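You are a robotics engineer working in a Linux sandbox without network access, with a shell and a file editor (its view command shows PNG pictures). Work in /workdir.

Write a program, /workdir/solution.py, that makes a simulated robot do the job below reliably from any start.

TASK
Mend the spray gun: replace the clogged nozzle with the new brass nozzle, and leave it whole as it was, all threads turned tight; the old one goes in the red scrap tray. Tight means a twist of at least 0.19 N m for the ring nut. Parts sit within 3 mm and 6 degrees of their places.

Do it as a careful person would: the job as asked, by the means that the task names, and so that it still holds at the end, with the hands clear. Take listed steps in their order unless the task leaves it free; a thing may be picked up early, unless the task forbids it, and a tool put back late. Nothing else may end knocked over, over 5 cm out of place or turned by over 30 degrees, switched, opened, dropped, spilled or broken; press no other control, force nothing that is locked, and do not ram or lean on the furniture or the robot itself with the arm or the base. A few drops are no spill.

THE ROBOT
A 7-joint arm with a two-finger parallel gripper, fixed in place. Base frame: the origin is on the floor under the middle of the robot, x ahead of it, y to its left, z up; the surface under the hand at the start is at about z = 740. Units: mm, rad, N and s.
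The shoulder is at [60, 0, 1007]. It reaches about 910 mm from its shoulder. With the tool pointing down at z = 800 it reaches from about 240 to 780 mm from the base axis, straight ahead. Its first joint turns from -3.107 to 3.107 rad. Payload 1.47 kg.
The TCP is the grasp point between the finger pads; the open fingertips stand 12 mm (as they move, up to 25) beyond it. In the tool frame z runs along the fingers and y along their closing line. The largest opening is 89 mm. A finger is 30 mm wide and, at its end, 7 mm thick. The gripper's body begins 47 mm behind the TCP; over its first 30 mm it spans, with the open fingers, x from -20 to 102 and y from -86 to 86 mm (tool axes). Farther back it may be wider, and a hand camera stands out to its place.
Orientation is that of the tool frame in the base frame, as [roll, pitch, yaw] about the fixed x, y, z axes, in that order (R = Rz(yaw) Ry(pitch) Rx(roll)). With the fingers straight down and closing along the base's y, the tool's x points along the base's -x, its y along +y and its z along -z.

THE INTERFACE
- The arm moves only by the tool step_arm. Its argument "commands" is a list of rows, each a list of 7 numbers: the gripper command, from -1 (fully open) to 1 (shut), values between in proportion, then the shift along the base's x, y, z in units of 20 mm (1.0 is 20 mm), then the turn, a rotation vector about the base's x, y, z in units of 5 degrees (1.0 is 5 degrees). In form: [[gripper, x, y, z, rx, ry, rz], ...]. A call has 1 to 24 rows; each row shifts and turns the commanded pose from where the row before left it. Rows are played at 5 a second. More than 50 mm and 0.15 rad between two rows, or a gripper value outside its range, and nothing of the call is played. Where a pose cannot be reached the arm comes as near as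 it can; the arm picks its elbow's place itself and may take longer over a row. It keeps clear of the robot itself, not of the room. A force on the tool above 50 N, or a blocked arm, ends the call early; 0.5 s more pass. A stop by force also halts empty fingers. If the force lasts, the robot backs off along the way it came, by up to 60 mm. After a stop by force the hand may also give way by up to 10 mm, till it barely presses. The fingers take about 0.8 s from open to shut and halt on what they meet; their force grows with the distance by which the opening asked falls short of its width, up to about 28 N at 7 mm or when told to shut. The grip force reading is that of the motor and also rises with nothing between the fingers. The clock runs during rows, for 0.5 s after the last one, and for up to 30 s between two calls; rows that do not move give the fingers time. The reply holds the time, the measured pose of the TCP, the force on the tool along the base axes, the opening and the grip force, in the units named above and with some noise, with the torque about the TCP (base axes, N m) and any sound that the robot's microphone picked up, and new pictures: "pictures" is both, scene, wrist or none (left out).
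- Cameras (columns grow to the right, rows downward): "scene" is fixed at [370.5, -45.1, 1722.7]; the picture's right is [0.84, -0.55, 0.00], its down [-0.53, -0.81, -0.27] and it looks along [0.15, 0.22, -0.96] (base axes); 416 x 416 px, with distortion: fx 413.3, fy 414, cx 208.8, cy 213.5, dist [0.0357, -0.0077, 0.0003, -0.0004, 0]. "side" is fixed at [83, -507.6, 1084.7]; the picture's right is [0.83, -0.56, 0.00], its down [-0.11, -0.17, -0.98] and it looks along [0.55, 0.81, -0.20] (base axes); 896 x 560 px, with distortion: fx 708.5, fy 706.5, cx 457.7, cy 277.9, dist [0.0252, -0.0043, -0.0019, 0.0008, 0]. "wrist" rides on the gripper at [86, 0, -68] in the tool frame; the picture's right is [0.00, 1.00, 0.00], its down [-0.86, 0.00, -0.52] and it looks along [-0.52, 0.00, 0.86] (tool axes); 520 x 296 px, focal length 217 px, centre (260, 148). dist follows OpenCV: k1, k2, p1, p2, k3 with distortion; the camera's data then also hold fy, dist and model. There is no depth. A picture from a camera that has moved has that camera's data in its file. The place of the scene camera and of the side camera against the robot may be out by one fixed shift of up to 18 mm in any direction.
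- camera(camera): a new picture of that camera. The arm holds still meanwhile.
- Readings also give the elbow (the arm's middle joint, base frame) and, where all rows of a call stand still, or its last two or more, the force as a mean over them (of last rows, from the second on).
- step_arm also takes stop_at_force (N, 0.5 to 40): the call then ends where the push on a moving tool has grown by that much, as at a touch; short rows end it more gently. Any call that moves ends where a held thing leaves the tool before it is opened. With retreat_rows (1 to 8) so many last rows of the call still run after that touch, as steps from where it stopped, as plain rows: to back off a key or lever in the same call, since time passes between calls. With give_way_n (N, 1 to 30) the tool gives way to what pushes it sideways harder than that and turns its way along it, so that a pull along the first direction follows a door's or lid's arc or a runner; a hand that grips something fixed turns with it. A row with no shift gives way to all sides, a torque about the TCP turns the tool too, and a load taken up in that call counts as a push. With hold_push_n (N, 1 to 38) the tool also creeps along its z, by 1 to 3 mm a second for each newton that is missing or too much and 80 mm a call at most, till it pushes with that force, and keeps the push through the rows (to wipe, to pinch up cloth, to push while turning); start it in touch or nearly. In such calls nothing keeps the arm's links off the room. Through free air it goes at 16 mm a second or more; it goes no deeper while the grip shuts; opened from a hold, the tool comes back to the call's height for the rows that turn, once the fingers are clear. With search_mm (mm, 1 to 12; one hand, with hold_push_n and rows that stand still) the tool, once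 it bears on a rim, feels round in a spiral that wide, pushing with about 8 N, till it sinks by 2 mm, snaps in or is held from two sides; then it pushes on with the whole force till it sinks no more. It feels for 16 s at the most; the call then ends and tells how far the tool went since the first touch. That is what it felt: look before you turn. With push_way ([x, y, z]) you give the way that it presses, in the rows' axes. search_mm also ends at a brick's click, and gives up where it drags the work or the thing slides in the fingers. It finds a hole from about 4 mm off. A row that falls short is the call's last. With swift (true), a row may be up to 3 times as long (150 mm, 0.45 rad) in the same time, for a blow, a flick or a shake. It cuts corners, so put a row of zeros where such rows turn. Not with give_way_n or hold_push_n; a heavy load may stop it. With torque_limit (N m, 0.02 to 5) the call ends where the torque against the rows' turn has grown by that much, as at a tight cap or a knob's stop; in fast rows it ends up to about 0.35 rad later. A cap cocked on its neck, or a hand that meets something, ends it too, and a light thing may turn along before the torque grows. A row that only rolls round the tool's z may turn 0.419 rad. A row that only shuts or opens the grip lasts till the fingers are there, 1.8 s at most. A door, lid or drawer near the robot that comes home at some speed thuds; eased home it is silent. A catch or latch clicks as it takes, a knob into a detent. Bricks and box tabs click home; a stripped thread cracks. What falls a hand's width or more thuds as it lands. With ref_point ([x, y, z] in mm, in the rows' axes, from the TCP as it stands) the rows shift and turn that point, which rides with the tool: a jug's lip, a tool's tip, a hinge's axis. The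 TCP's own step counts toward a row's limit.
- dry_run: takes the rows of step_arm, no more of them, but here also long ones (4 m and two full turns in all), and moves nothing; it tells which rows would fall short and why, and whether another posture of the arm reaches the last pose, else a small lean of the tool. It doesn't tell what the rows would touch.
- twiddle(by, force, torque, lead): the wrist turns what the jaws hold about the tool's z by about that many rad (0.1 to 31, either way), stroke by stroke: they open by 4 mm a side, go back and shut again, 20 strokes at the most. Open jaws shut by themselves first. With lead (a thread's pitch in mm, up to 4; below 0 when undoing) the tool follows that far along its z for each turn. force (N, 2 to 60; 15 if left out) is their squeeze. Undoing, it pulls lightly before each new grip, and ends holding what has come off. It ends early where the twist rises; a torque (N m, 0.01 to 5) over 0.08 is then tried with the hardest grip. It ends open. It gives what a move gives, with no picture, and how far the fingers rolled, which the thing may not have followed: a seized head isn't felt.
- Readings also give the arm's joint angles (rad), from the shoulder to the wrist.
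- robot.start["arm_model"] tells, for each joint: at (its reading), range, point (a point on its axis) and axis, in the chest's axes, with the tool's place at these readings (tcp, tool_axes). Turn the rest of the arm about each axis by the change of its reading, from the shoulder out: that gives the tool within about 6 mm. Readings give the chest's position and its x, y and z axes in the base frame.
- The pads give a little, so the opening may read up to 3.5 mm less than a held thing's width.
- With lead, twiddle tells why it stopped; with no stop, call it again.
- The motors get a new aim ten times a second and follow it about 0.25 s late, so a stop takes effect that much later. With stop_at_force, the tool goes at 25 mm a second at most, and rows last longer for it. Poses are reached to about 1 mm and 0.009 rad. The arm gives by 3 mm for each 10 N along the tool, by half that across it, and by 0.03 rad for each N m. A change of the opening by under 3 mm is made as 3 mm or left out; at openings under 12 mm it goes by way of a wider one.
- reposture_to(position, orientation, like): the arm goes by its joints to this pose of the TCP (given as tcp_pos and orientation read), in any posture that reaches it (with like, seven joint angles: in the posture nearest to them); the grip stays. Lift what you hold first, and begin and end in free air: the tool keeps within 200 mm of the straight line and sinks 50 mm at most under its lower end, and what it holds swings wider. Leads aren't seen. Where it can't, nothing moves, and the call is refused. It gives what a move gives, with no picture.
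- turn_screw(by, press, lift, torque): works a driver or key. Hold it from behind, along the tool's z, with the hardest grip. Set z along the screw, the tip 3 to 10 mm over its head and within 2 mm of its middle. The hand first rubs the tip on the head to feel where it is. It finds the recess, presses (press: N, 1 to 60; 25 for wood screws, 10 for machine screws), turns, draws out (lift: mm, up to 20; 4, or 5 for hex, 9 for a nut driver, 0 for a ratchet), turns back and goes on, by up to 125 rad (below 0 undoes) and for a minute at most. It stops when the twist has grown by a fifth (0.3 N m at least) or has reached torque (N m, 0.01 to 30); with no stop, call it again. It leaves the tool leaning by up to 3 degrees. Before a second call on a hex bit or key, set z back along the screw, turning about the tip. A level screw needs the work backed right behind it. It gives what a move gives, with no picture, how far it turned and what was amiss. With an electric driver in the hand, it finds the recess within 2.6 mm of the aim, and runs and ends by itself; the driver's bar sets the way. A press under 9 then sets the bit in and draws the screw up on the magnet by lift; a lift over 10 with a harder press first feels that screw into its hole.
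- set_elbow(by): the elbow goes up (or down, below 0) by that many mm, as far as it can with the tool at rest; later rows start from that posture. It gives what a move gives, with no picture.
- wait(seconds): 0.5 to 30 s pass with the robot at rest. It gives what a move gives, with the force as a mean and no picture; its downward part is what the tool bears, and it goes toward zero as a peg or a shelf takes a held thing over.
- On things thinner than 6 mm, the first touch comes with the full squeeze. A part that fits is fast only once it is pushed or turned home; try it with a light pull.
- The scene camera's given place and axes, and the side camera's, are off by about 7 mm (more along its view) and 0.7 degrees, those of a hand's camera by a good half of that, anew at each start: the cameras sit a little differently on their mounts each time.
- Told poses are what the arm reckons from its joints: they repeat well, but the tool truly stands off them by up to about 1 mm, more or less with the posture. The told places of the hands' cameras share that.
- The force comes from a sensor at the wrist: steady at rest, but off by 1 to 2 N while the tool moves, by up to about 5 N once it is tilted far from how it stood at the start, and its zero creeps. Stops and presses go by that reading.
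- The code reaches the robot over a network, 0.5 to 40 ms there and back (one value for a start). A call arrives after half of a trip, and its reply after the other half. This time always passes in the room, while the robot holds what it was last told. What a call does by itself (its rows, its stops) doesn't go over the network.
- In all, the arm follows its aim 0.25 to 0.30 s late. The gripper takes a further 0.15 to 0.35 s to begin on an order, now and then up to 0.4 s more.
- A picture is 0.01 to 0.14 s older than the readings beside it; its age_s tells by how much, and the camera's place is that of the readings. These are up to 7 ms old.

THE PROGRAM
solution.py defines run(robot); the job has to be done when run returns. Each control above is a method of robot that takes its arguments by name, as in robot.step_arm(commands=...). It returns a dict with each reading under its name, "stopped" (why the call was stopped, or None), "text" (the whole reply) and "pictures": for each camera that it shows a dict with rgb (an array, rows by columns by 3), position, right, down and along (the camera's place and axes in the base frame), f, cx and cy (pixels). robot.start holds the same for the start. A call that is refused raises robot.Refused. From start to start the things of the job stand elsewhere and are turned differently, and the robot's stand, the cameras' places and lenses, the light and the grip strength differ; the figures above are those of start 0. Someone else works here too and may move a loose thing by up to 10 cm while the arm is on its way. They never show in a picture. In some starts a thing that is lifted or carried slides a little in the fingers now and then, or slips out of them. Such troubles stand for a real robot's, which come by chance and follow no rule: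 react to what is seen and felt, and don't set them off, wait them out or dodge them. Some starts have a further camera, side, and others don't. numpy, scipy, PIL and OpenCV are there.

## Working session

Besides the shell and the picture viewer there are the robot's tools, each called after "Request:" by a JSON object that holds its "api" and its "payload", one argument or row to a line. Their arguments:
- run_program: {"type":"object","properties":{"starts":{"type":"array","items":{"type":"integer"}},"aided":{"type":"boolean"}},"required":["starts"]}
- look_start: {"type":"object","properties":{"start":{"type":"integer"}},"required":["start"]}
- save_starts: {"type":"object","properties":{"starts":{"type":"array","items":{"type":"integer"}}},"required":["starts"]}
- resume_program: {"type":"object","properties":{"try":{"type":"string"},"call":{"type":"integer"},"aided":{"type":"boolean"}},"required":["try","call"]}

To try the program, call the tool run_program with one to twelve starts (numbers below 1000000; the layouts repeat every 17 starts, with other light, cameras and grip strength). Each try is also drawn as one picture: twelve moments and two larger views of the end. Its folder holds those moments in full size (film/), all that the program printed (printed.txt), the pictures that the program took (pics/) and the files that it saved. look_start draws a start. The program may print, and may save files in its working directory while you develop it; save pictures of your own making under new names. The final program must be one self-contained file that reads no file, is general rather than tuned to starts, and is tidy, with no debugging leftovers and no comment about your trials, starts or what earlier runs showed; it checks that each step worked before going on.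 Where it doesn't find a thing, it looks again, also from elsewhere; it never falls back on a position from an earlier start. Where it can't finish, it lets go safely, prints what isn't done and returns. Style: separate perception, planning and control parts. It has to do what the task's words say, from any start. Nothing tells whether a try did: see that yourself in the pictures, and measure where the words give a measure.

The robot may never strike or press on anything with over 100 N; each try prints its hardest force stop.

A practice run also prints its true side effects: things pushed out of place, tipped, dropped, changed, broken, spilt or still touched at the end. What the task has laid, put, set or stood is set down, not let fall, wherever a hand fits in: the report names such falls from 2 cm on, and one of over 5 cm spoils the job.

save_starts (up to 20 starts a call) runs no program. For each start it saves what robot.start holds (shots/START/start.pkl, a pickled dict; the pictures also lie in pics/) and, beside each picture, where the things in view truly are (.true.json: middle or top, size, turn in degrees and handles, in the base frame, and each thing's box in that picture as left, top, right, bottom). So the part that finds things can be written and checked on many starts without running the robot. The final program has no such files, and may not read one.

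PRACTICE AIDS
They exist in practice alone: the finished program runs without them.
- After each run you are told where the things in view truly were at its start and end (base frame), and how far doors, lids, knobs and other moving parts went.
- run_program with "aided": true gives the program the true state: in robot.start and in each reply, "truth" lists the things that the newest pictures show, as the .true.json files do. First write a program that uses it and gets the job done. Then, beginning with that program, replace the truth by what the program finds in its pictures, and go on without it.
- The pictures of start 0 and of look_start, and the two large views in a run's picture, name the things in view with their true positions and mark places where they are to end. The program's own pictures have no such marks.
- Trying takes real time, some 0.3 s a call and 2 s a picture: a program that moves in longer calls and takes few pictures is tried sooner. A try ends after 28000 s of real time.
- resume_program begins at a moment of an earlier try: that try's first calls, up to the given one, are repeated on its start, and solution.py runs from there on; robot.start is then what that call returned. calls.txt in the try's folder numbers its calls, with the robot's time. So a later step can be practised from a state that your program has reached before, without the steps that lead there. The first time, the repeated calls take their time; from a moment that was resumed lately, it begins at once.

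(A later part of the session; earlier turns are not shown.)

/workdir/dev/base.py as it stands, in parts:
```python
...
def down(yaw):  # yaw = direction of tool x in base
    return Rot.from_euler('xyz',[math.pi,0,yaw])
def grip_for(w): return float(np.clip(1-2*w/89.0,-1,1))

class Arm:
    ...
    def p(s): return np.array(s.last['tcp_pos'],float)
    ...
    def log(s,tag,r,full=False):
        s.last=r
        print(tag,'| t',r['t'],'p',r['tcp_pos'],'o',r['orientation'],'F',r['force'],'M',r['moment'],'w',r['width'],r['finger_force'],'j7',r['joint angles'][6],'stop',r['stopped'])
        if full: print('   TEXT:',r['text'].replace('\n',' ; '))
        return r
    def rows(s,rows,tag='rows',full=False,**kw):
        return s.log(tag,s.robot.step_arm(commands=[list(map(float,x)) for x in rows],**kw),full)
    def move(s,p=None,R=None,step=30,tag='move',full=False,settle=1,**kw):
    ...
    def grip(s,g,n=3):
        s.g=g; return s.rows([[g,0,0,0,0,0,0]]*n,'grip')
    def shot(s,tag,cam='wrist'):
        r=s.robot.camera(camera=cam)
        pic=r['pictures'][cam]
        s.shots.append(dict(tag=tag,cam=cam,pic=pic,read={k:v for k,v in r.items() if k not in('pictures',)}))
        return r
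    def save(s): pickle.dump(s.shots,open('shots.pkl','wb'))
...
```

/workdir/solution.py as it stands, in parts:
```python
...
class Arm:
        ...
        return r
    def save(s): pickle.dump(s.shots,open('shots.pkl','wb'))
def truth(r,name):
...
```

```bash
cd /workdir && cat > dev/mont.py <<'EOF'
import sys
from PIL import Image, ImageDraw
def mont(files,out,cols=3,scale=1.0,crop=None,labels=None):
    ims=[Image.open(f) if isinstance(f,str) else Image.fromarray(f) for f in files]
    if crop: ims=[im.crop(crop) for im in ims]
    ims=[im.resize((int(im.width*scale),int(im.height*scale)),Image.BICUBIC) for im in ims]
    w=max(i.width for i in ims); h=max(i.height for i in ims)
    M=Image.new('RGB',(w*min(cols,len(ims)),h*((len(ims)+cols-1)//cols))); d=ImageDraw.Draw(M)
    for k,im in enumerate(ims):
        M.paste(im,((k%cols)*w,(k//cols)*h))
        lab=labels[k] if labels else (files[k].split('/')[-1] if isinstance(files[k],str) else str(k))
        d.text(((k%cols)*w+3,(k//cols)*h+3),lab,fill=(255,255,0),font_size=14)
    M.save(out)
if __name__=='__main__':
    mont(sys.argv[4:],sys.argv[1],int(sys.argv[2]),float(sys.argv[3]))
EOF
python3 dev/mont.py /tmp/a.png 2 1.5 runs/002_start0/pics/0{03,05,08,14,17,25}_wrist.png
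python3 -c "
import sys; sys.path.insert(0,'dev')
from mont import mont
mont(['runs/002_start0/pics/%03d_side.png'%k for k in (15,18,21,24)],'/tmp/b.png',4,1.8,(310,120,530,370))"
```

```text
(no output)
```

View /tmp/a.png

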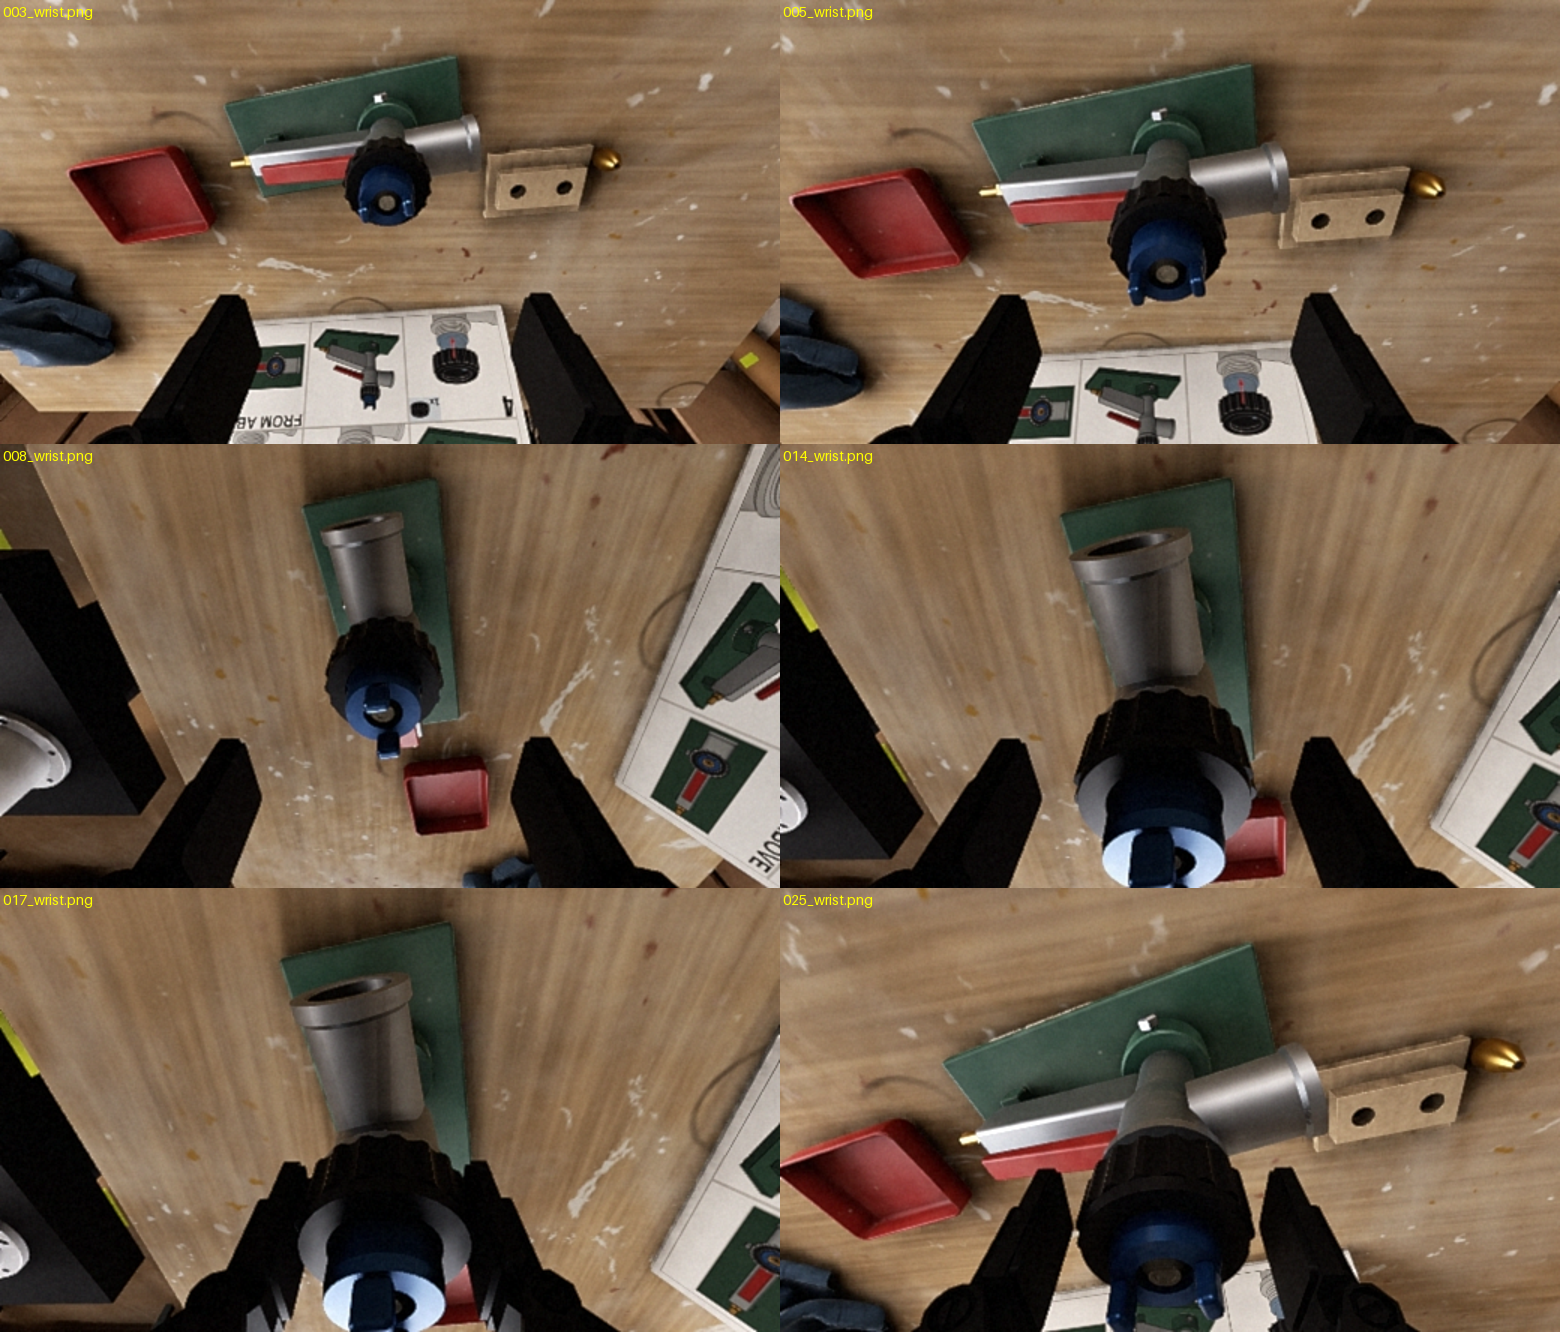

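View /tmp/b.png

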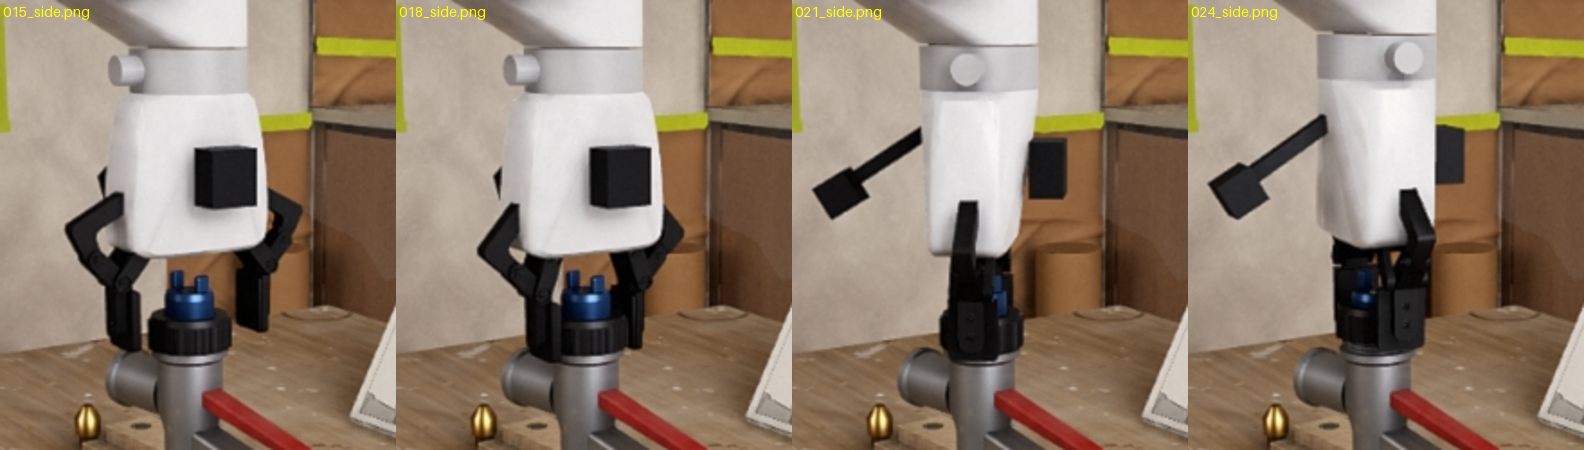

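```bash
cd /workdir && cat >> dev/base.py <<'EOF'
def tr(r,*names):
    for t in r.get('truth',[]):
        if any(n in t['name'] for n in names): print('   T',t['name'],t.get('centre'),'yaw',t['yaw'],'tilt',t.get('tilt'))
EOF
cat > dev/e2.py <<'EOF'
def run(robot):
    a=Arm(robot)
    a.log('tw',robot.twiddle(by=-25,force=30,lead=-3),True)
    tr(a.shot('tw','side'),'ring','cap')
    if a.last['finger_force']<5:
        a.log('tw',robot.twiddle(by=-25,force=30,lead=-3),True)
        tr(a.shot('tw','side'),'ring','cap')
    a.g=1
    a.move(a.p+[0,0,50],step=8,full=True)
    tr(a.shot('lift','side'),'ring','cap'); a.shot('lift')
    a.move([440,60,a.p[2]],down(math.pi))
    a.move([440,60,790])
    a.move([440,60,750],step=5,stop_at_force=4,full=True)
    tr(a.shot('down','side'),'ring','cap')
    a.grip(-1)
    a.move(a.p+[0,0,60]); tr(a.shot('ringdown'),'ring')
    a.move([440,60,990])
    a.move([510,198,990],down(math.radians(191)))
    for k in range(3): a.move([510,198,990],down(math.radians(191)))
    print('small steps')
    for k in range(4): a.rows([[-1,0.3/20,0,0,0,0,0]])
    for k in range(4): a.rows([[-1,0,0,0,0,0,0]])
    for k in range(4): a.rows([[-1,-0.3/20,0,0,0,0,0]])
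    a.move([510,198,960],down(math.radians(191))); a.shot('cap'); a.shot('cap','side')
    a.save()
EOF
cat dev/base.py dev/e2.py > solution.py
```

```text
(no output)
```

Request:
{"api": "resume_program", "payload": {
  "try": "runs/002_start0",
  "call": 19,
  "aided": true
}}

```text
start 0: the program ran to its end; ended at 192 s after 32 calls; force stops 0; side effects: none; picture: runs/003_start0/film.png
truly, at the start (base frame, mm): plaster spray gun middle [517.0, 159.0, 818.0], turned -79.0 degrees; brass nozzle middle [545.0, 429.0, 758.0], turned 88.0 degrees; air cap middle [510.0, 198.0, 914.0], turned -79.0 degrees; ring nut middle [510.0, 198.0, 893.0], turned -79.0 degrees; clogged nozzle middle [510.0, 198.0, 902.0], turned -79.0 degrees; gun scrap top [587.0, -76.0, 744.0], turned -80.0 degrees
truly, at the end (base frame, mm): plaster spray gun middle [516.0, 158.0, 818.0], turned -78.0 degrees; brass nozzle middle [545.0, 429.0, 758.0], turned 88.0 degrees; air cap middle [508.0, 198.0, 914.0], turned -78.0 degrees; ring nut middle [442.0, 61.0, 751.0], turned -28.0 degrees; clogged nozzle middle [508.0, 198.0, 902.0], turned -79.0 degrees; gun scrap top [587.0, -76.0, 744.0], turned -80.0 degrees; spares board middle [577.0, 365.0, 751.0], turned -85.0 degrees; red scrap tray middle [587.0, -76.0, 752.0], turned -80.0 degrees; spray gun leaflet middle [882.0, 157.0, 873.0], turned -85.0 degrees
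0.2] o [-3.14, 0.002, 3.14] F [-0.1, -0.1, -0.2] M [0.01, -0.02, -0.02] w 88.5 0.1 j7 -3.002 stop None
move | t 178.3 p [509.9, 198.6, 989.7] o [3.141, -0.001, -2.944] F [-0.3, 0.0, 0.2] M [0.0, -0.05, -0.02] w 88.5 0.2 j7 -2.913 stop None
move | t 179.3 p [510.5, 197.5, 989.8] o [-3.142, -0.002, -2.953] F [-0.2, 0.3, -0.1] M [-0.05, -0.04, -0.01] w 88.5 0.1 j7 -2.906 stop None
move | t 180.2 p [509.8, 198.2, 989.7] o [-3.142, -0.002, -2.953] F [-0.2, 0.4, 0.0] M [-0.05, -0.03, -0.01] w 88.5 0.1 j7 -2.904 stop None
move | t 181.2 p [510.0, 198.3, 990.7] o [-3.141, -0.001, -2.944] F [-0.1, 0.3, -0.2] M [-0.04, -0.02, -0.01] w 88.5 0.1 j7 -2.913 stop None
small steps
rows | t 181.9 p [510.0, 198.3, 990.6] o [-3.141, -0.001, -2.944] F [-0.2, 0.2, -0.4] M [-0.03, -0.03, -0.01] w 88.5 0.1 j7 -2.913 stop None
rows | t 182.7 p [510.7, 197.5, 990.6] o [-3.141, -0.001, -2.944] F [-0.1, 0.2, -0.3] M [-0.03, -0.02, -0.02] w 88.5 0.1 j7 -2.915 stop None
rows | t 183.4 p [510.6, 197.6, 990.6] o [-3.141, -0.001, -2.944] F [-0.3, 0.1, -0.2] M [-0.02, -0.04, -0.01] w 88.5 0.1 j7 -2.915 stop None
rows | t 184.2 p [510.6, 197.6, 990.6] o [-3.141, -0.001, -2.944] F [-0.3, 0.1, -0.2] M [0.0, -0.06, -0.01] w 88.5 0.1 j7 -2.915 stop None
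rows | t 184.9 p [510.6, 197.6, 990.6] o [-3.141, -0.001, -2.944] F [-0.4, 0.1, -0.1] M [-0.02, -0.05, -0.02] w 88.5 0.0 j7 -2.915 stop None
rows | t 185.7 p [510.6, 197.6, 990.6] o [-3.141, -0.001, -2.944] F [-0.2, 0.2, -0.1] M [-0.02, -0.04, -0.01] w 88.5 0.1 j7 -2.915 stop None
rows | t 186.4 p [510.6, 197.6, 990.6] o [-3.141, -0.001, -2.944] F [-0.3, 0.1, -0.3] M [-0.01, -0.04, -0.02] w 88.5 0.0 j7 -2.915 stop None
rows | t 187.2 p [510.6, 197.6, 990.6] o [-3.141, -0.001, -2.944] F [-0.3, 0.0, 0.0] M [-0.01, -0.04, -0.01] w 88.5 0.0 j7 -2.915 stop None
rows | t 187.9 p [510.6, 197.6, 990.6] o [-3.141, -0.001, -2.944] F [-0.2, 0.1, -0.2] M [-0.01, -0.03, -0.01] w 88.5 0.1 j7 -2.915 stop None
rows | t 188.7 p [510.6, 197.6, 990.6] o [-3.141, -0.001, -2.944] F [-0.3, 0.1, -0.1] M [-0.01, -0.05, -0.01] w 88.5 0.1 j7 -2.915 stop None
rows | t 189.4 p [510.6, 197.6, 990.6] o [-3.141, -0.001, -2.944] F [-0.2, 0.1, 0.1] M [-0.01, -0.03, -0.01] w 88.5 0.1 j7 -2.915 stop None
rows | t 190.2 p [509.6, 198.2, 990.6] o [-3.141, -0.001, -2.944] F [-0.2, 0.2, -0.1] M [-0.04, -0.04, -0.01] w 88.5 0.1 j7 -2.913 stop None
move | t 191.5 p [509.9, 197.5, 960.0] o [-3.14, 0.005, -2.953] F [0.0, 0.8, -0.1] M [-0.12, -0.01, -0.01] w 88.5 0.0 j7 -2.901 stop None
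```

```bash
cd /workdir && cat > dev/pp.sh <<'EOF'
#!/bin/bash
# compact view of a printed.txt
sed -E 's/TEXT: t:.*chest axes: \[\[[^;]*\]\]/TEXT:/' "$1" | cut -c1-${2:-260}
EOF
chmod +x dev/pp.sh; dev/pp.sh runs/003_start0/printed.txt | head -32; ls runs/003_start0/pics | grep png | tr '\n' ' '; cat runs/003_start0/calls.txt | tail -35 | tr '\n' ';'
```

```text
tw | t 163.4 p [506.2, 197.5, 918.0] o [3.135, -0.012, -3.129] F [-0.1, 0.2, -0.7] M [-0.02, -0.01, -0.01] w 55.0 27.1 j7 -2.724 stop it has come off its thread and is still held
   TEXT: ; fingers rolled: -10.647 ; strokes: 6 ; stopped: it has come off its thread and is still held
   T air cap [508.0, 198.0, 914.0] yaw -78.0 tilt 0
   T ring nut [508.0, 198.0, 910.0] yaw -26.0 tilt 1
move | t 165.6 p [506.8, 197.7, 968.4] o [3.133, -0.012, -3.129] F [-0.1, 0.0, -0.5] M [0.0, -0.01, -0.02] w 55.0 27.9 j7 -2.735 stop None
   TEXT:
   T air cap [508.0, 198.0, 914.0] yaw -78.0 tilt 0
   T ring nut [508.0, 198.0, 961.0] yaw -26.0 tilt 1
move | t 167.5 p [440.0, 60.1, 968.4] o [-3.138, 0.0, 3.14] F [0.3, 0.1, 0.0] M [-0.03, 0.02, -0.02] w 55.0 27.5 j7 -3.005 stop None
move | t 169.5 p [438.8, 59.5, 789.3] o [-3.138, 0.002, 3.14] F [-0.1, 0.0, -0.5] M [-0.01, -0.02, -0.01] w 55.0 27.8 j7 -2.965 stop None
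move | t 171.5 p [440.0, 60.6, 762.4] o [-3.138, 0.002, 3.14] F [-1.0, 0.2, 1.6] M [0.0, -0.03, 0.01] w 55.0 27.4 j7 -2.95 stop stopped in row 8: the force on the tool changed by as much as was asked; the commanded pose now lies on the row's line, as far along
   TEXT: ; stopped in row 8: the force on the tool changed by as much as was asked; the commanded pose now lies on the row's line, as far along as the tool got
   T air cap [508.0, 198.0, 914.0] yaw -78.0 tilt 0
   T ring nut [442.0, 61.0, 755.0] yaw -27.0 tilt 0
grip | t 173.3 p [440.0, 60.7, 762.4] o [-3.138, 0.002, 3.14] F [-0.2, 0.2, 0.1] M [-0.03, -0.03, -0.01] w 88.5 0.1 j7 -2.95 stop None
move | t 174.4 p [440.1, 60.9, 822.5] o [-3.138, 0.002, 3.14] F [0.0, 0.0, -0.1] M [0.0, -0.01, -0.01] w 88.5 0.0 j7 -2.979 stop None
   T ring nut [442.0, 61.0, 751.0] yaw -28.0 tilt 0
move | t 176.4 p [440.5, 60.0, 990.2] o [-3.14, 0.002, 3.14] F [-0.1, -0.1, -0.2] M [0.01, -0.02, -0.02] w 88.5 0.1 j7 -3.002 stop None
move | t 178.3 p [509.9, 198.6, 989.7] o [3.141, -0.001, -2.944] F [-0.3, 0.0, 0.2] M [0.0, -0.05, -0.02] w 88.5 0.2 j7 -2.913 stop None
move | t 179.3 p [510.5, 197.5, 989.8] o [-3.142, -0.002, -2.953] F [-0.2, 0.3, -0.1] M [-0.05, -0.04, -0.01] w 88.5 0.1 j7 -2.906 stop None
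move | t 180.2 p [509.8, 198.2, 989.7] o [-3.142, -0.002, -2.953] F [-0.2, 0.4, 0.0] M [-0.05, -0.03, -0.01] w 88.5 0.1 j7 -2.904 stop None
move | t 181.2 p [510.0, 198.3, 990.7] o [-3.141, -0.001, -2.944] F [-0.1, 0.3, -0.2] M [-0.04, -0.02, -0.01] w 88.5 0.1 j7 -2.913 stop None
small steps
rows | t 181.9 p [510.0, 198.3, 990.6] o [-3.141, -0.001, -2.944] F [-0.2, 0.2, -0.4] M [-0.03, -0.03, -0.01] w 88.5 0.1 j7 -2.913 stop None
rows | t 182.7 p [510.7, 197.5, 990.6] o [-3.141, -0.001, -2.944] F [-0.1, 0.2, -0.3] M [-0.03, -0.02, -0.02] w 88.5 0.1 j7 -2.915 stop None
rows | t 183.4 p [510.6, 197.6, 990.6] o [-3.141, -0.001, -2.944] F [-0.3, 0.1, -0.2] M [-0.02, -0.04, -0.01] w 88.5 0.1 j7 -2.915 stop None
rows | t 184.2 p [510.6, 197.6, 990.6] o [-3.141, -0.001, -2.944] F [-0.3, 0.1, -0.2] M [0.0, -0.06, -0.01] w 88.5 0.1 j7 -2.915 stop None
rows | t 184.9 p [510.6, 197.6, 990.6] o [-3.141, -0.001, -2.944] F [-0.4, 0.1, -0.1] M [-0.02, -0.05, -0.02] w 88.5 0.0 j7 -2.915 stop None
rows | t 185.7 p [510.6, 197.6, 990.6] o [-3.141, -0.001, -2.944] F [-0.2, 0.2, -0.1] M [-0.02, -0.04, -0.01] w 88.5 0.1 j7 -2.915 stop None
rows | t 186.4 p [510.6, 197.6, 990.6] o [-3.141, -0.001, -2.944] F [-0.3, 0.1, -0.3] M [-0.01, -0.04, -0.02] w 88.5 0.0 j7 -2.915 stop None
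rows | t 187.2 p [510.6, 197.6, 990.6] o [-3.141, -0.001, -2.944] F [-0.3, 0.0, 0.0] M [-0.01, -0.04, -0.01] w 88.5 0.0 j7 -2.915 stop None
rows | t 187.9 p [510.6, 197.6, 990.6] o [-3.141, -0.001, -2.944] F [-0.2, 0.1, -0.2] M [-0.01, -0.03, -0.01] w 88.5 0.1 j7 -2.915 stop None
027_side.png 029_side.png 030_wrist.png 034_side.png 038_wrist.png 058_wrist.png 059_side.png 17 43.3 s twiddle;18 43.3 s camera;19 105.4 s twiddle;20 163.4 s twiddle;21 163.4 s camera;22 165.6 s step_arm;23 165.6 s camera;24 165.6 s camera;25 167.5 s step_arm;26 169.5 s step_arm;27 171.5 s step_arm;28 171.5 s camera;29 173.3 s step_arm;30 174.4 s step_arm;31 174.4 s camera;32 176.4 s step_arm;33 178.3 s step_arm;34 179.3 s step_arm;35 180.2 s step_arm;36 181.2 s step_arm;37 181.9 s step_arm;38 182.7 s step_arm;39 183.4 s step_arm;40 184.2 s step_arm;41 184.9 s step_arm;42 185.7 s step_arm;43 186.4 s step_arm;44 187.2 s step_arm;45 187.9 s step_arm;46 188.7 s step_arm;47 189.4 s step_arm;48 190.2 s step_arm;49 191.5 s step_arm;50 191.5 s camera;51 191.5 s camera;
```

```bash
cd /workdir && cat > dev/e3.py <<'EOF'
def run(robot):
    a=Arm(robot)
    Y=down(math.radians(192))
    a.move([508,198,960],Y)
    # closing line across the horns
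    Y=down(math.radians(102))
    a.move([508,198,960],Y)
    a.grip(grip_for(55))
    a.move([508,198,926],Y,step=8)
    a.grip(1); tr(a.shot('capgrip','side'),'cap'); a.shot('capgrip')
    a.move(a.p+[0,0,40],step=8); tr(a.shot('caplift','side'),'cap'); a.shot('caplift')
    a.move([380,130,a.p[2]])
    a.move([380,130,790])
    a.move([380,130,750],step=5,stop_at_force=3)
    tr(a.shot('down','side'),'cap')
    a.grip(grip_for(55))
    a.move(a.p+[0,0,60]); tr(a.shot('capdown'),'cap')
    a.move([380,130,980])
    Y=down(math.radians(160))
    a.move([508,198,960],Y); tr(a.shot('noz'),'nozzle','gun'); a.shot('noz','side')
    a.grip(grip_for(40))
    a.move([508,198,923],Y,step=8)
    a.grip(1); a.shot('nozgrip','side'); a.shot('nozgrip')
    for k in range(4):
        r=a.log('tw',robot.twiddle(by=-30,force=30,lead=-1.5),True)
        tr(a.shot('tw','side'),'clog','gun')
        if r['stopped']: break
    a.g=1
    a.move(a.p+[0,0,40],step=8); tr(a.shot('nozlift','side'),'clog'); a.shot('nozlift')
    a.save()
EOF
cat dev/base.py dev/e3.py > solution.py
```

```text
(no output)
```

Request:
{"api": "resume_program", "payload": {
  "try": "runs/003_start0",
  "call": 49,
  "aided": true
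}}

```text
start 0: the program ran to its end; ended at 240 s after 31 calls; force stops 0; side effects: gun air cap is still touched; picture: runs/004_start0/film.png
truly, at the start (base frame, mm): plaster spray gun middle [517.0, 159.0, 818.0], turned -79.0 degrees; brass nozzle middle [545.0, 429.0, 758.0], turned 88.0 degrees; air cap middle [510.0, 198.0, 914.0], turned -79.0 degrees; ring nut middle [510.0, 198.0, 893.0], turned -79.0 degrees; clogged nozzle middle [510.0, 198.0, 902.0], turned -79.0 degrees; gun scrap top [587.0, -76.0, 744.0], turned -80.0 degrees
truly, at the end (base frame, mm): plaster spray gun middle [516.0, 158.0, 818.0], turned -78.0 degrees; brass nozzle middle [545.0, 429.0, 758.0], turned 88.0 degrees; air cap middle [508.0, 199.0, 959.0], turned 120.0 degrees; ring nut middle [381.0, 130.0, 751.0], turned -44.0 degrees; clogged nozzle middle [508.0, 198.0, 902.0], turned -77.0 degrees; gun scrap top [587.0, -76.0, 744.0], turned -80.0 degrees; spares board middle [577.0, 365.0, 751.0], turned -85.0 degrees; red scrap tray middle [587.0, -76.0, 752.0], turned -80.0 degrees; spray gun leaflet middle [882.0, 157.0, 873.0], turned -85.0 degrees
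 the commanded pose now lies on the row's line, as far along as the tool got
   T air cap [508.0, 198.0, 914.0] yaw -79.0 tilt 0
grip | t 209.8 p [381.2, 130.5, 768.1] o [-3.137, -0.002, 1.784] F [-0.2, 0.2, 0.1] M [-0.03, -0.05, -0.01] w 55.4 0.3 j7 -1.393 stop None
move | t 210.9 p [380.3, 129.9, 828.2] o [-3.137, -0.002, 1.784] F [-0.3, 0.3, -0.2] M [-0.06, -0.04, -0.01] w 55.4 0.1 j7 -1.433 stop None
   T air cap [508.0, 198.0, 914.0] yaw -79.0 tilt 0
move | t 212.9 p [380.0, 129.9, 979.9] o [-3.137, -0.002, 1.784] F [-0.4, 0.2, -0.3] M [-0.03, -0.06, -0.02] w 55.4 0.0 j7 -1.449 stop None
move | t 215.3 p [508.2, 198.0, 959.7] o [-3.14, 0.0, 2.787] F [-0.3, 0.3, -0.3] M [-0.05, -0.04, -0.01] w 55.4 0.1 j7 -2.365 stop None
   T plaster spray gun [516.0, 158.0, 818.0] yaw -78.0 tilt 0
   T brass nozzle [545.0, 429.0, 758.0] yaw 88.0 tilt 0
   T clogged nozzle [508.0, 198.0, 902.0] yaw -78.0 tilt 0
   T gun scrap None yaw -80.0 tilt None
   T spray gun leaflet [882.0, 157.0, 873.0] yaw -85.0 tilt 0
grip | t 216.8 p [508.2, 198.0, 959.8] o [-3.14, 0.0, 2.787] F [-0.2, 0.4, -0.2] M [-0.07, -0.03, -0.01] w 40.2 0.0 j7 -2.365 stop None
move | t 218.6 p [507.8, 198.3, 922.7] o [-3.14, 0.002, 2.796] F [-0.1, 0.3, 0.2] M [-0.05, -0.02, -0.01] w 40.2 0.1 j7 -2.37 stop None
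grip | t 220.3 p [508.5, 198.7, 925.4] o [3.135, 0.004, 2.796] F [-0.2, 0.5, 3.7] M [0.02, -0.05, -0.01] w 32.0 28.3 j7 -2.374 stop None
tw | t 238.3 p [508.3, 198.5, 931.2] o [3.14, 0.002, -3.136] F [-0.2, 0.1, -0.4] M [-0.01, -0.03, -0.01] w 32.0 27.7 j7 -2.717 stop it has come off its thread and is still held
   TEXT: t: 238.3 ; tcp_pos: [508.3, 198.5, 931.2] ; orientation: [3.14, 0.002, -3.136] ; force: [-0.2, 0.1, -0.4] ; moment: [-0.01, -0.03, -0.01] ; width: 32.0 ; finger_force: 27.7 ; joint angles: [0.26, 0.103, 0.161, 2.026, -0.017, 1.011, -2.717] ; elbow: [137.1, 29.1, 1293.1] ; chest position: [0.0, 0.0, 1006.8] ; chest axes: [[1.0, 0.0, 0.0], [0.0, 1.0, 0.0], [0.0, 0.0, 1.0]] ; fingers rolled: -3.491 ; strokes: 2 ; stopped: it has come off its thread and is still held
   T plaster spray gun [516.0, 158.0, 818.0] yaw -78.0 tilt 0
   T clogged nozzle [508.0, 198.0, 902.0] yaw -77.0 tilt 0
   T gun scrap None yaw -80.0 tilt None
   T spray gun leaflet [882.0, 157.0, 873.0] yaw -85.0 tilt 0
move | t 240.0 p [508.1, 198.4, 970.6] o [3.138, 0.002, -3.136] F [-0.4, 0.2, -0.3] M [-0.04, -0.05, -0.02] w 32.0 28.5 j7 -2.723 stop None
   T clogged nozzle [508.0, 198.0, 902.0] yaw -77.0 tilt 0
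```

```bash
cd /workdir; dev/pp.sh runs/004_start0/printed.txt; ls runs/004_start0/pics | grep png | tr '\n' ' '; tail -1 runs/004_start0/calls.txt
```

```text
move | t 192.6 p [508.6, 198.3, 959.7] o [3.138, 0.0, -2.932] F [0.0, 0.3, 0.1] M [-0.05, -0.01, -0.01] w 88.5 0.2 j7 -2.925 stop None
move | t 195.8 p [507.3, 198.1, 959.9] o [3.14, -0.002, 1.775] F [0.0, 0.4, -0.1] M [-0.05, -0.01, -0.01] w 88.5 0.1 j7 -1.351 stop None
grip | t 197.5 p [507.3, 198.1, 959.9] o [3.14, -0.002, 1.775] F [-0.1, 0.2, 0.0] M [-0.03, -0.02, -0.01] w 54.2 0.1 j7 -1.351 stop None
move | t 199.3 p [508.1, 198.0, 927.5] o [-3.14, 0.004, 1.784] F [0.0, 0.3, 2.8] M [-0.05, -0.01, -0.01] w 56.2 2.8 j7 -1.349 stop None
grip | t 200.8 p [507.8, 198.0, 927.3] o [3.14, 0.005, 1.784] F [0.6, -0.6, 3.1] M [-0.04, -0.04, -0.01] w 56.2 25.3 j7 -1.346 stop None
   T air cap [508.0, 198.0, 914.0] yaw -79.0 tilt 0
move | t 202.6 p [507.4, 198.5, 965.7] o [-3.14, 0.003, 1.783] F [-0.2, 0.5, -0.5] M [-0.07, -0.03, -0.01] w 56.2 24.8 j7 -1.353 stop None
   T air cap [508.0, 198.0, 914.0] yaw -79.0 tilt 0
move | t 204.4 p [379.6, 129.2, 966.0] o [-3.14, 0.003, 1.783] F [-0.1, 0.4, -0.7] M [-0.07, -0.01, -0.02] w 56.2 25.0 j7 -1.447 stop None
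move | t 206.3 p [380.3, 130.2, 789.9] o [-3.137, 0.0, 1.784] F [-0.4, 0.4, -0.5] M [-0.06, -0.06, -0.02] w 56.2 25.1 j7 -1.41 stop None
move | t 208.1 p [379.9, 130.0, 768.1] o [-3.137, 0.0, 1.784] F [-0.1, 0.1, 0.1] M [-0.05, 0.0, -0.01] w 56.2 25.5 j7 -1.393 stop stopped in row 6: the force on the tool changed by as much as was asked; the commanded pose now lies on the row's line, as far alo
   T air cap [508.0, 198.0, 914.0] yaw -79.0 tilt 0
grip | t 209.8 p [381.2, 130.5, 768.1] o [-3.137, -0.002, 1.784] F [-0.2, 0.2, 0.1] M [-0.03, -0.05, -0.01] w 55.4 0.3 j7 -1.393 stop None
move | t 210.9 p [380.3, 129.9, 828.2] o [-3.137, -0.002, 1.784] F [-0.3, 0.3, -0.2] M [-0.06, -0.04, -0.01] w 55.4 0.1 j7 -1.433 stop None
   T air cap [508.0, 198.0, 914.0] yaw -79.0 tilt 0
move | t 212.9 p [380.0, 129.9, 979.9] o [-3.137, -0.002, 1.784] F [-0.4, 0.2, -0.3] M [-0.03, -0.06, -0.02] w 55.4 0.0 j7 -1.449 stop None
move | t 215.3 p [508.2, 198.0, 959.7] o [-3.14, 0.0, 2.787] F [-0.3, 0.3, -0.3] M [-0.05, -0.04, -0.01] w 55.4 0.1 j7 -2.365 stop None
   T plaster spray gun [516.0, 158.0, 818.0] yaw -78.0 tilt 0
   T brass nozzle [545.0, 429.0, 758.0] yaw 88.0 tilt 0
   T clogged nozzle [508.0, 198.0, 902.0] yaw -78.0 tilt 0
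   T gun scrap None yaw -80.0 tilt None
   T spray gun leaflet [882.0, 157.0, 873.0] yaw -85.0 tilt 0
grip | t 216.8 p [508.2, 198.0, 959.8] o [-3.14, 0.0, 2.787] F [-0.2, 0.4, -0.2] M [-0.07, -0.03, -0.01] w 40.2 0.0 j7 -2.365 stop None
move | t 218.6 p [507.8, 198.3, 922.7] o [-3.14, 0.002, 2.796] F [-0.1, 0.3, 0.2] M [-0.05, -0.02, -0.01] w 40.2 0.1 j7 -2.37 stop None
grip | t 220.3 p [508.5, 198.7, 925.4] o [3.135, 0.004, 2.796] F [-0.2, 0.5, 3.7] M [0.02, -0.05, -0.01] w 32.0 28.3 j7 -2.374 stop None
tw | t 238.3 p [508.3, 198.5, 931.2] o [3.14, 0.002, -3.136] F [-0.2, 0.1, -0.4] M [-0.01, -0.03, -0.01] w 32.0 27.7 j7 -2.717 stop it has come off its thread and is still held
   TEXT: ; fingers rolled: -3.491 ; strokes: 2 ; stopped: it has come off its thread and is still held
   T plaster spray gun [516.0, 158.0, 818.0] yaw -78.0 tilt 0
   T clogged nozzle [508.0, 198.0, 902.0] yaw -77.0 tilt 0
   T gun scrap None yaw -80.0 tilt None
   T spray gun leaflet [882.0, 157.0, 873.0] yaw -85.0 tilt 0
move | t 240.0 p [508.1, 198.4, 970.6] o [3.138, 0.002, -3.136] F [-0.4, 0.2, -0.3] M [-0.04, -0.05, -0.02] w 32.0 28.5 j7 -2.723 stop None
   T clogged nozzle [508.0, 198.0, 902.0] yaw -77.0 tilt 0
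066_side.png 067_wrist.png 069_side.png 070_wrist.png 075_side.png 078_wrist.png 081_wrist.png 082_side.png 087_side.png 088_wrist.png 091_side.png 093_side.png 094_wrist.png 80 240.1 s camera
```

```bash
cd /workdir && python3 -c "
import sys; sys.path.insert(0,'dev')
from mont import mont
from PIL import Image
import numpy as np
fs=['runs/003_start0/pics/059_side.png']+['runs/004_start0/pics/%03d_side.png'%k for k in (66,69,75,82)]
mont(fs,'/tmp/b.png',5,0.9,(200,120,560,540))
mont(['runs/003_start0/pics/058_wrist.png']+['runs/004_start0/pics/%03d_wrist.png'%k for k in (67,70,78,81,94)],'/tmp/a.png',3,1)
a=Image.open('/tmp/a.png');b=Image.open('/tmp/b.png');M=Image.new('RGB',(max(a.width,b.width),a.height+b.height));M.paste(a,(0,0));M.paste(b,(0,a.height));M.save('/tmp/a.png')
"; head -52 runs/004_start0/calls.txt | tail -36 | tr '\n' ';'
```

```text
17 43.3 s twiddle;18 43.3 s camera;19 105.4 s twiddle;20 163.4 s twiddle;21 163.4 s camera;22 165.6 s step_arm;23 165.6 s camera;24 165.6 s camera;25 167.6 s step_arm;26 169.5 s step_arm;27 171.5 s step_arm;28 171.5 s camera;29 173.7 s step_arm;30 174.8 s step_arm;31 174.8 s camera;32 176.8 s step_arm;33 178.7 s step_arm;34 179.7 s step_arm;35 180.6 s step_arm;36 181.6 s step_arm;37 182.3 s step_arm;38 183.1 s step_arm;39 183.8 s step_arm;40 184.6 s step_arm;41 185.3 s step_arm;42 186.0 s step_arm;43 186.8 s step_arm;44 187.5 s step_arm;45 188.3 s step_arm;46 189.0 s step_arm;47 189.8 s step_arm;48 190.5 s step_arm;49 191.7 s step_arm;50 192.6 s step_arm;51 195.8 s step_arm;52 197.5 s step_arm;
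```

View /tmp/a.png

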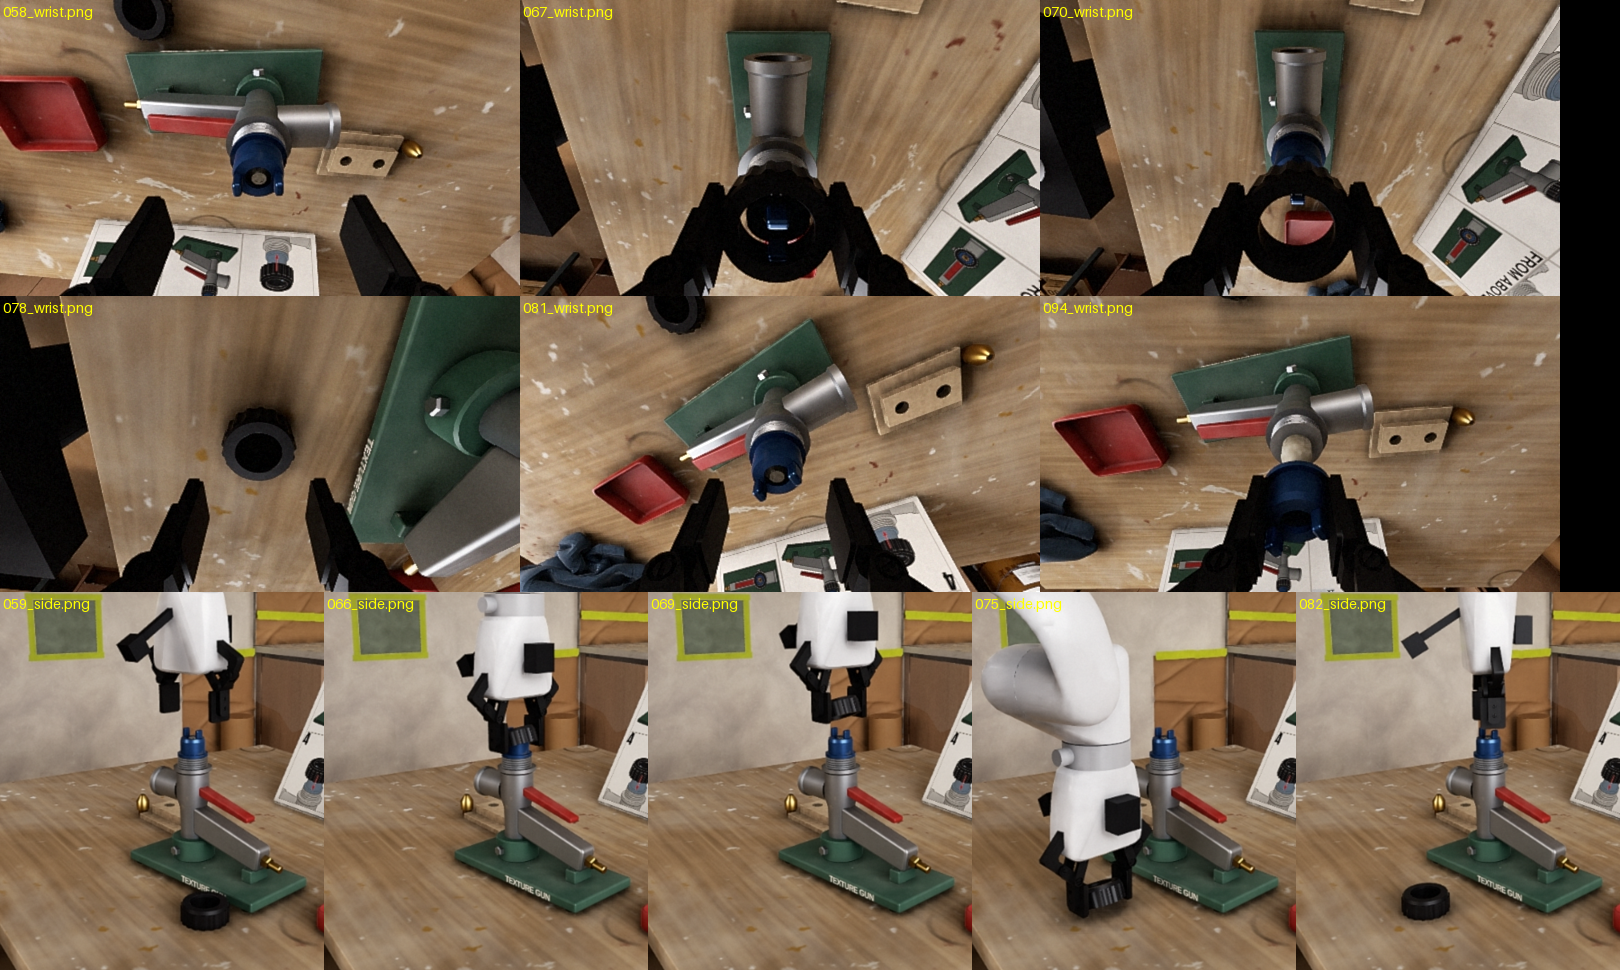

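```bash
cd /workdir && ls runs/004_start0/film runs/003_start0/film | tr '\n' ' '; python3 -c "
from PIL import Image
import glob
for f in sorted(glob.glob('runs/004_start0/film/*'))[:2]: print(Image.open(f).size)
print(Image.open('runs/004_start0/film.png').size)
Image.open('runs/004_start0/film.png').resize((1100,int(1100*Image.open('runs/004_start0/film.png').height/Image.open('runs/004_start0/film.png').width))).save('/tmp/a.png')"
```

```text
runs/003_start0/film: 00_0s.png 01_7s.png 02_7s.png 03_13s.png 04_43s.png 05_105s.png 06_105s.png 07_163s.png 08_173s.png 09_183s.png 10_183s.png 11_192s.png  runs/004_start0/film: 00_43s.png 01_105s.png 02_163s.png 03_163s.png 04_174s.png 05_183s.png 06_196s.png 07_206s.png 08_219s.png 09_219s.png 10_238s.png 11_240s.png (640, 400)
(640, 400)
(1280, 1000)
```

View /tmp/a.png

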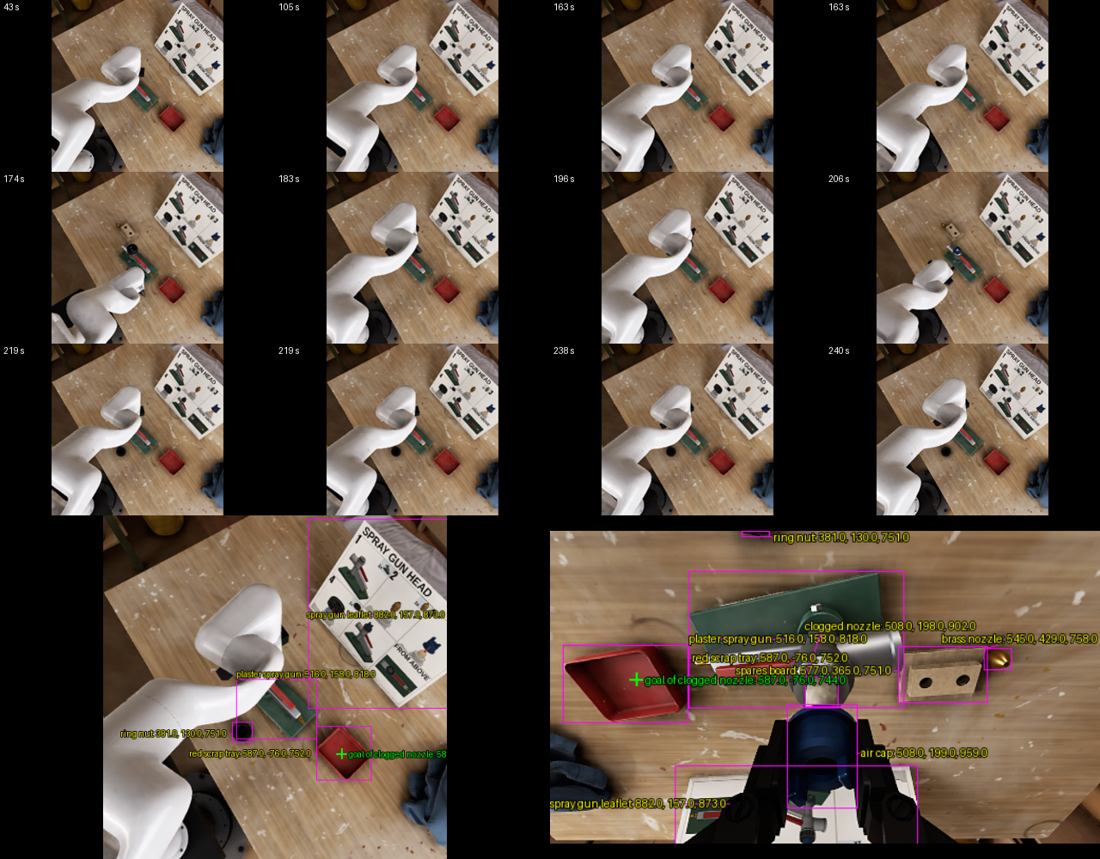

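```bash
cd /workdir && cat > dev/base.py <<'EOF'
import numpy as np, pickle, math
from scipy.spatial.transform import Rotation as Rot

def rot_of(r): return Rot.from_euler('xyz', r['orientation'])
def down(yaw):  # yaw = direction of tool x in base
    return Rot.from_euler('xyz',[math.pi,0,yaw])
def grip_for(w): return float(np.clip(1-2*w/89.0,-1,1))

class Arm:
    def __init__(s, robot):
        s.robot=robot; s.last=robot.start; s.g=-1.0; s.shots=[]; s.sync()
    def sync(s): s.cp=s.p; s.cR=s.R
    @property
    def p(s): return np.array(s.last['tcp_pos'],float)
    @property
    def R(s): return rot_of(s.last)
    def log(s,tag,r,full=False):
        s.last=r
        print(tag,'|',r['t'],r['tcp_pos'],r['orientation'],'F',r['force'],'M',r['moment'],'w',r['width'],r['finger_force'],'j7',r['joint angles'][6],(r['stopped'] or '')[:70])
        ex=r['text'].split(']]')[-1].strip()
        if ex and full: print('   TEXT:',ex.replace('\n',' ; '))
        if 'sound' in r['text']: print('   SOUND',[l for l in r['text'].split('\n') if 'sound' in l])
        return r
    def rows(s,rows,tag='rows',full=False,**kw):
        r=s.log(tag,s.robot.step_arm(commands=[list(map(float,x)) for x in rows],**kw),full)
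        if r['stopped'] or 'hold_push_n' in kw or 'give_way_n' in kw: s.sync()
        else:
            for x in rows:
                s.cp=s.cp+np.array(x[1:4])*20; s.cR=Rot.from_rotvec(np.radians(np.array(x[4:7])*5))*s.cR
        return r
    def move(s,p=None,R=None,step=30,tag='move',full=False,settle=1,**kw):
        p=s.cp if p is None else np.array(p,float); R=s.cR if R is None else R
        d=p-s.cp; w=(R*s.cR.inv()).as_rotvec()
        n=max(1,int(np.ceil(max(np.linalg.norm(d)/step,np.linalg.norm(w)/0.14))))
        rows=[[s.g,*(d/n/20),*(np.degrees(w)/n/5)]]*n+[[s.g,0,0,0,0,0,0]]*settle
        while rows:
            r=s.rows(rows[:24],tag,full,**kw); rows=rows[24:]
            if r['stopped']: break
        return r
    def roll(s,ang,dz=0,rate=0.4,tag='roll',**kw):
        """ang about base z"""
        n=max(1,int(np.ceil(abs(ang)/rate)))
        rows=[[s.g,0,0,dz/n/20,0,0,math.degrees(ang)/n/5]]*n
        while rows:
            r=s.rows(rows[:24],tag,True,**kw); rows=rows[24:]
            if r['stopped']: break
        return r
    def grip(s,g,n=1):
        s.g=g; return s.rows([[g,0,0,0,0,0,0]]*n,'grip')
    def shot(s,tag,cam='wrist'):
        r=s.robot.camera(camera=cam)
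        pic=r['pictures'][cam]
        s.shots.append(dict(tag=tag,cam=cam,pic=pic,read={k:v for k,v in s.last.items() if k not in('pictures',)},truth=r.get('truth')))
        return r
    def save(s): pickle.dump(s.shots,open('shots.pkl','wb'))
def truth(r,name):
    for t in r.get('truth',[]):
        if t['name']==name: return t
def tr(r,*names):
    print('   T',' | '.join(f"{t['name']} {t.get('centre')} yaw {t['yaw']} tilt {t.get('tilt')}" for t in r.get('truth',[]) if any(n in t['name'] for n in names)))
    return r
EOF
cat > dev/e4.py <<'EOF'
def run(robot):
    a=Arm(robot)
    try: go(a,robot)
    finally: a.save()
def go(a,robot):
    c=np.array(truth(robot.start,'ring nut')['centre'])
    a.move([c[0],c[1],960],down(math.pi*0.9))
    j7=a.last['joint angles'][6]
    a.roll(-(1.5-j7))
    a.grip(grip_for(68))
    a.move([c[0],c[1],906.5],step=12)
    for k in range(9):
        a.grip(1)
        for h in range(2): a.roll(2.0,dz=2.0/2/math.pi*3)
        tr(a.shot('r'),'ring','plaster','cap')
        z=a.cp.copy()
        a.move(z+[0,0,3],step=1,tag='pull')
        if a.last['force'][2]>-3: break
        a.move(z)
        a.grip(grip_for(66))
        a.roll(-4.0)
    a.move(a.cp+[0,0,45],step=8)
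    a.roll(-0.1)
    tr(a.shot('lift'),'ring','cap')
    a.move([400,60,a.cp[2]])
    a.move([400,60,775])
    a.move([400,60,750],step=3,stop_at_force=3,full=True)
    a.grip(grip_for(75))
    a.move(a.cp+[0,0,60]); tr(a.shot('ringdown'),'ring')
    a.move([400,60,980])
    Y=down(math.radians(101))
    a.move([c[0],c[1],960],Y); r=tr(a.shot('cap'),'cap','plaster'); c=np.array(truth(r,'air cap')['centre'])
    a.grip(grip_for(50))
    a.move([c[0],c[1],927.5],Y,step=8)
    a.grip(1)
    a.move(a.cp+[0,0,40],step=8); tr(a.shot('caplift'),'cap')
    a.move([380,170,a.cp[2]])
    a.move([380,170,785])
    a.move([380,170,750],step=3,stop_at_force=3)
    a.grip(grip_for(55))
    a.move(a.cp+[0,0,60]); tr(a.shot('capdown'),'cap')
    a.move([380,170,980])
    Y=down(math.radians(160))
    a.move([c[0],c[1],960],Y); tr(a.shot('noz'),'nozzle','plaster'); a.shot('noz','side')
    a.grip(grip_for(40))
    a.move([c[0],c[1],923],Y,step=8)
    a.grip(1)
    a.move(a.cp+[0,0,3],step=1,tag='pull'); tr(a.shot('nozpull'),'clog')
    if a.last['force'][2]<-3:
        a.move(a.cp-[0,0,3])
        for k in range(4):
            r=a.log('tw',robot.twiddle(by=-30,force=30,lead=-1.5),True); a.sync()
            tr(a.shot('tw'),'clog','plaster')
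            if r['stopped']: break
    a.move(a.cp+[0,0,40],step=8); tr(a.shot('nozlift','side'),'clog'); a.shot('nozlift')
EOF
cat dev/base.py dev/e4.py > solution.py
```

```text
(no output)
```

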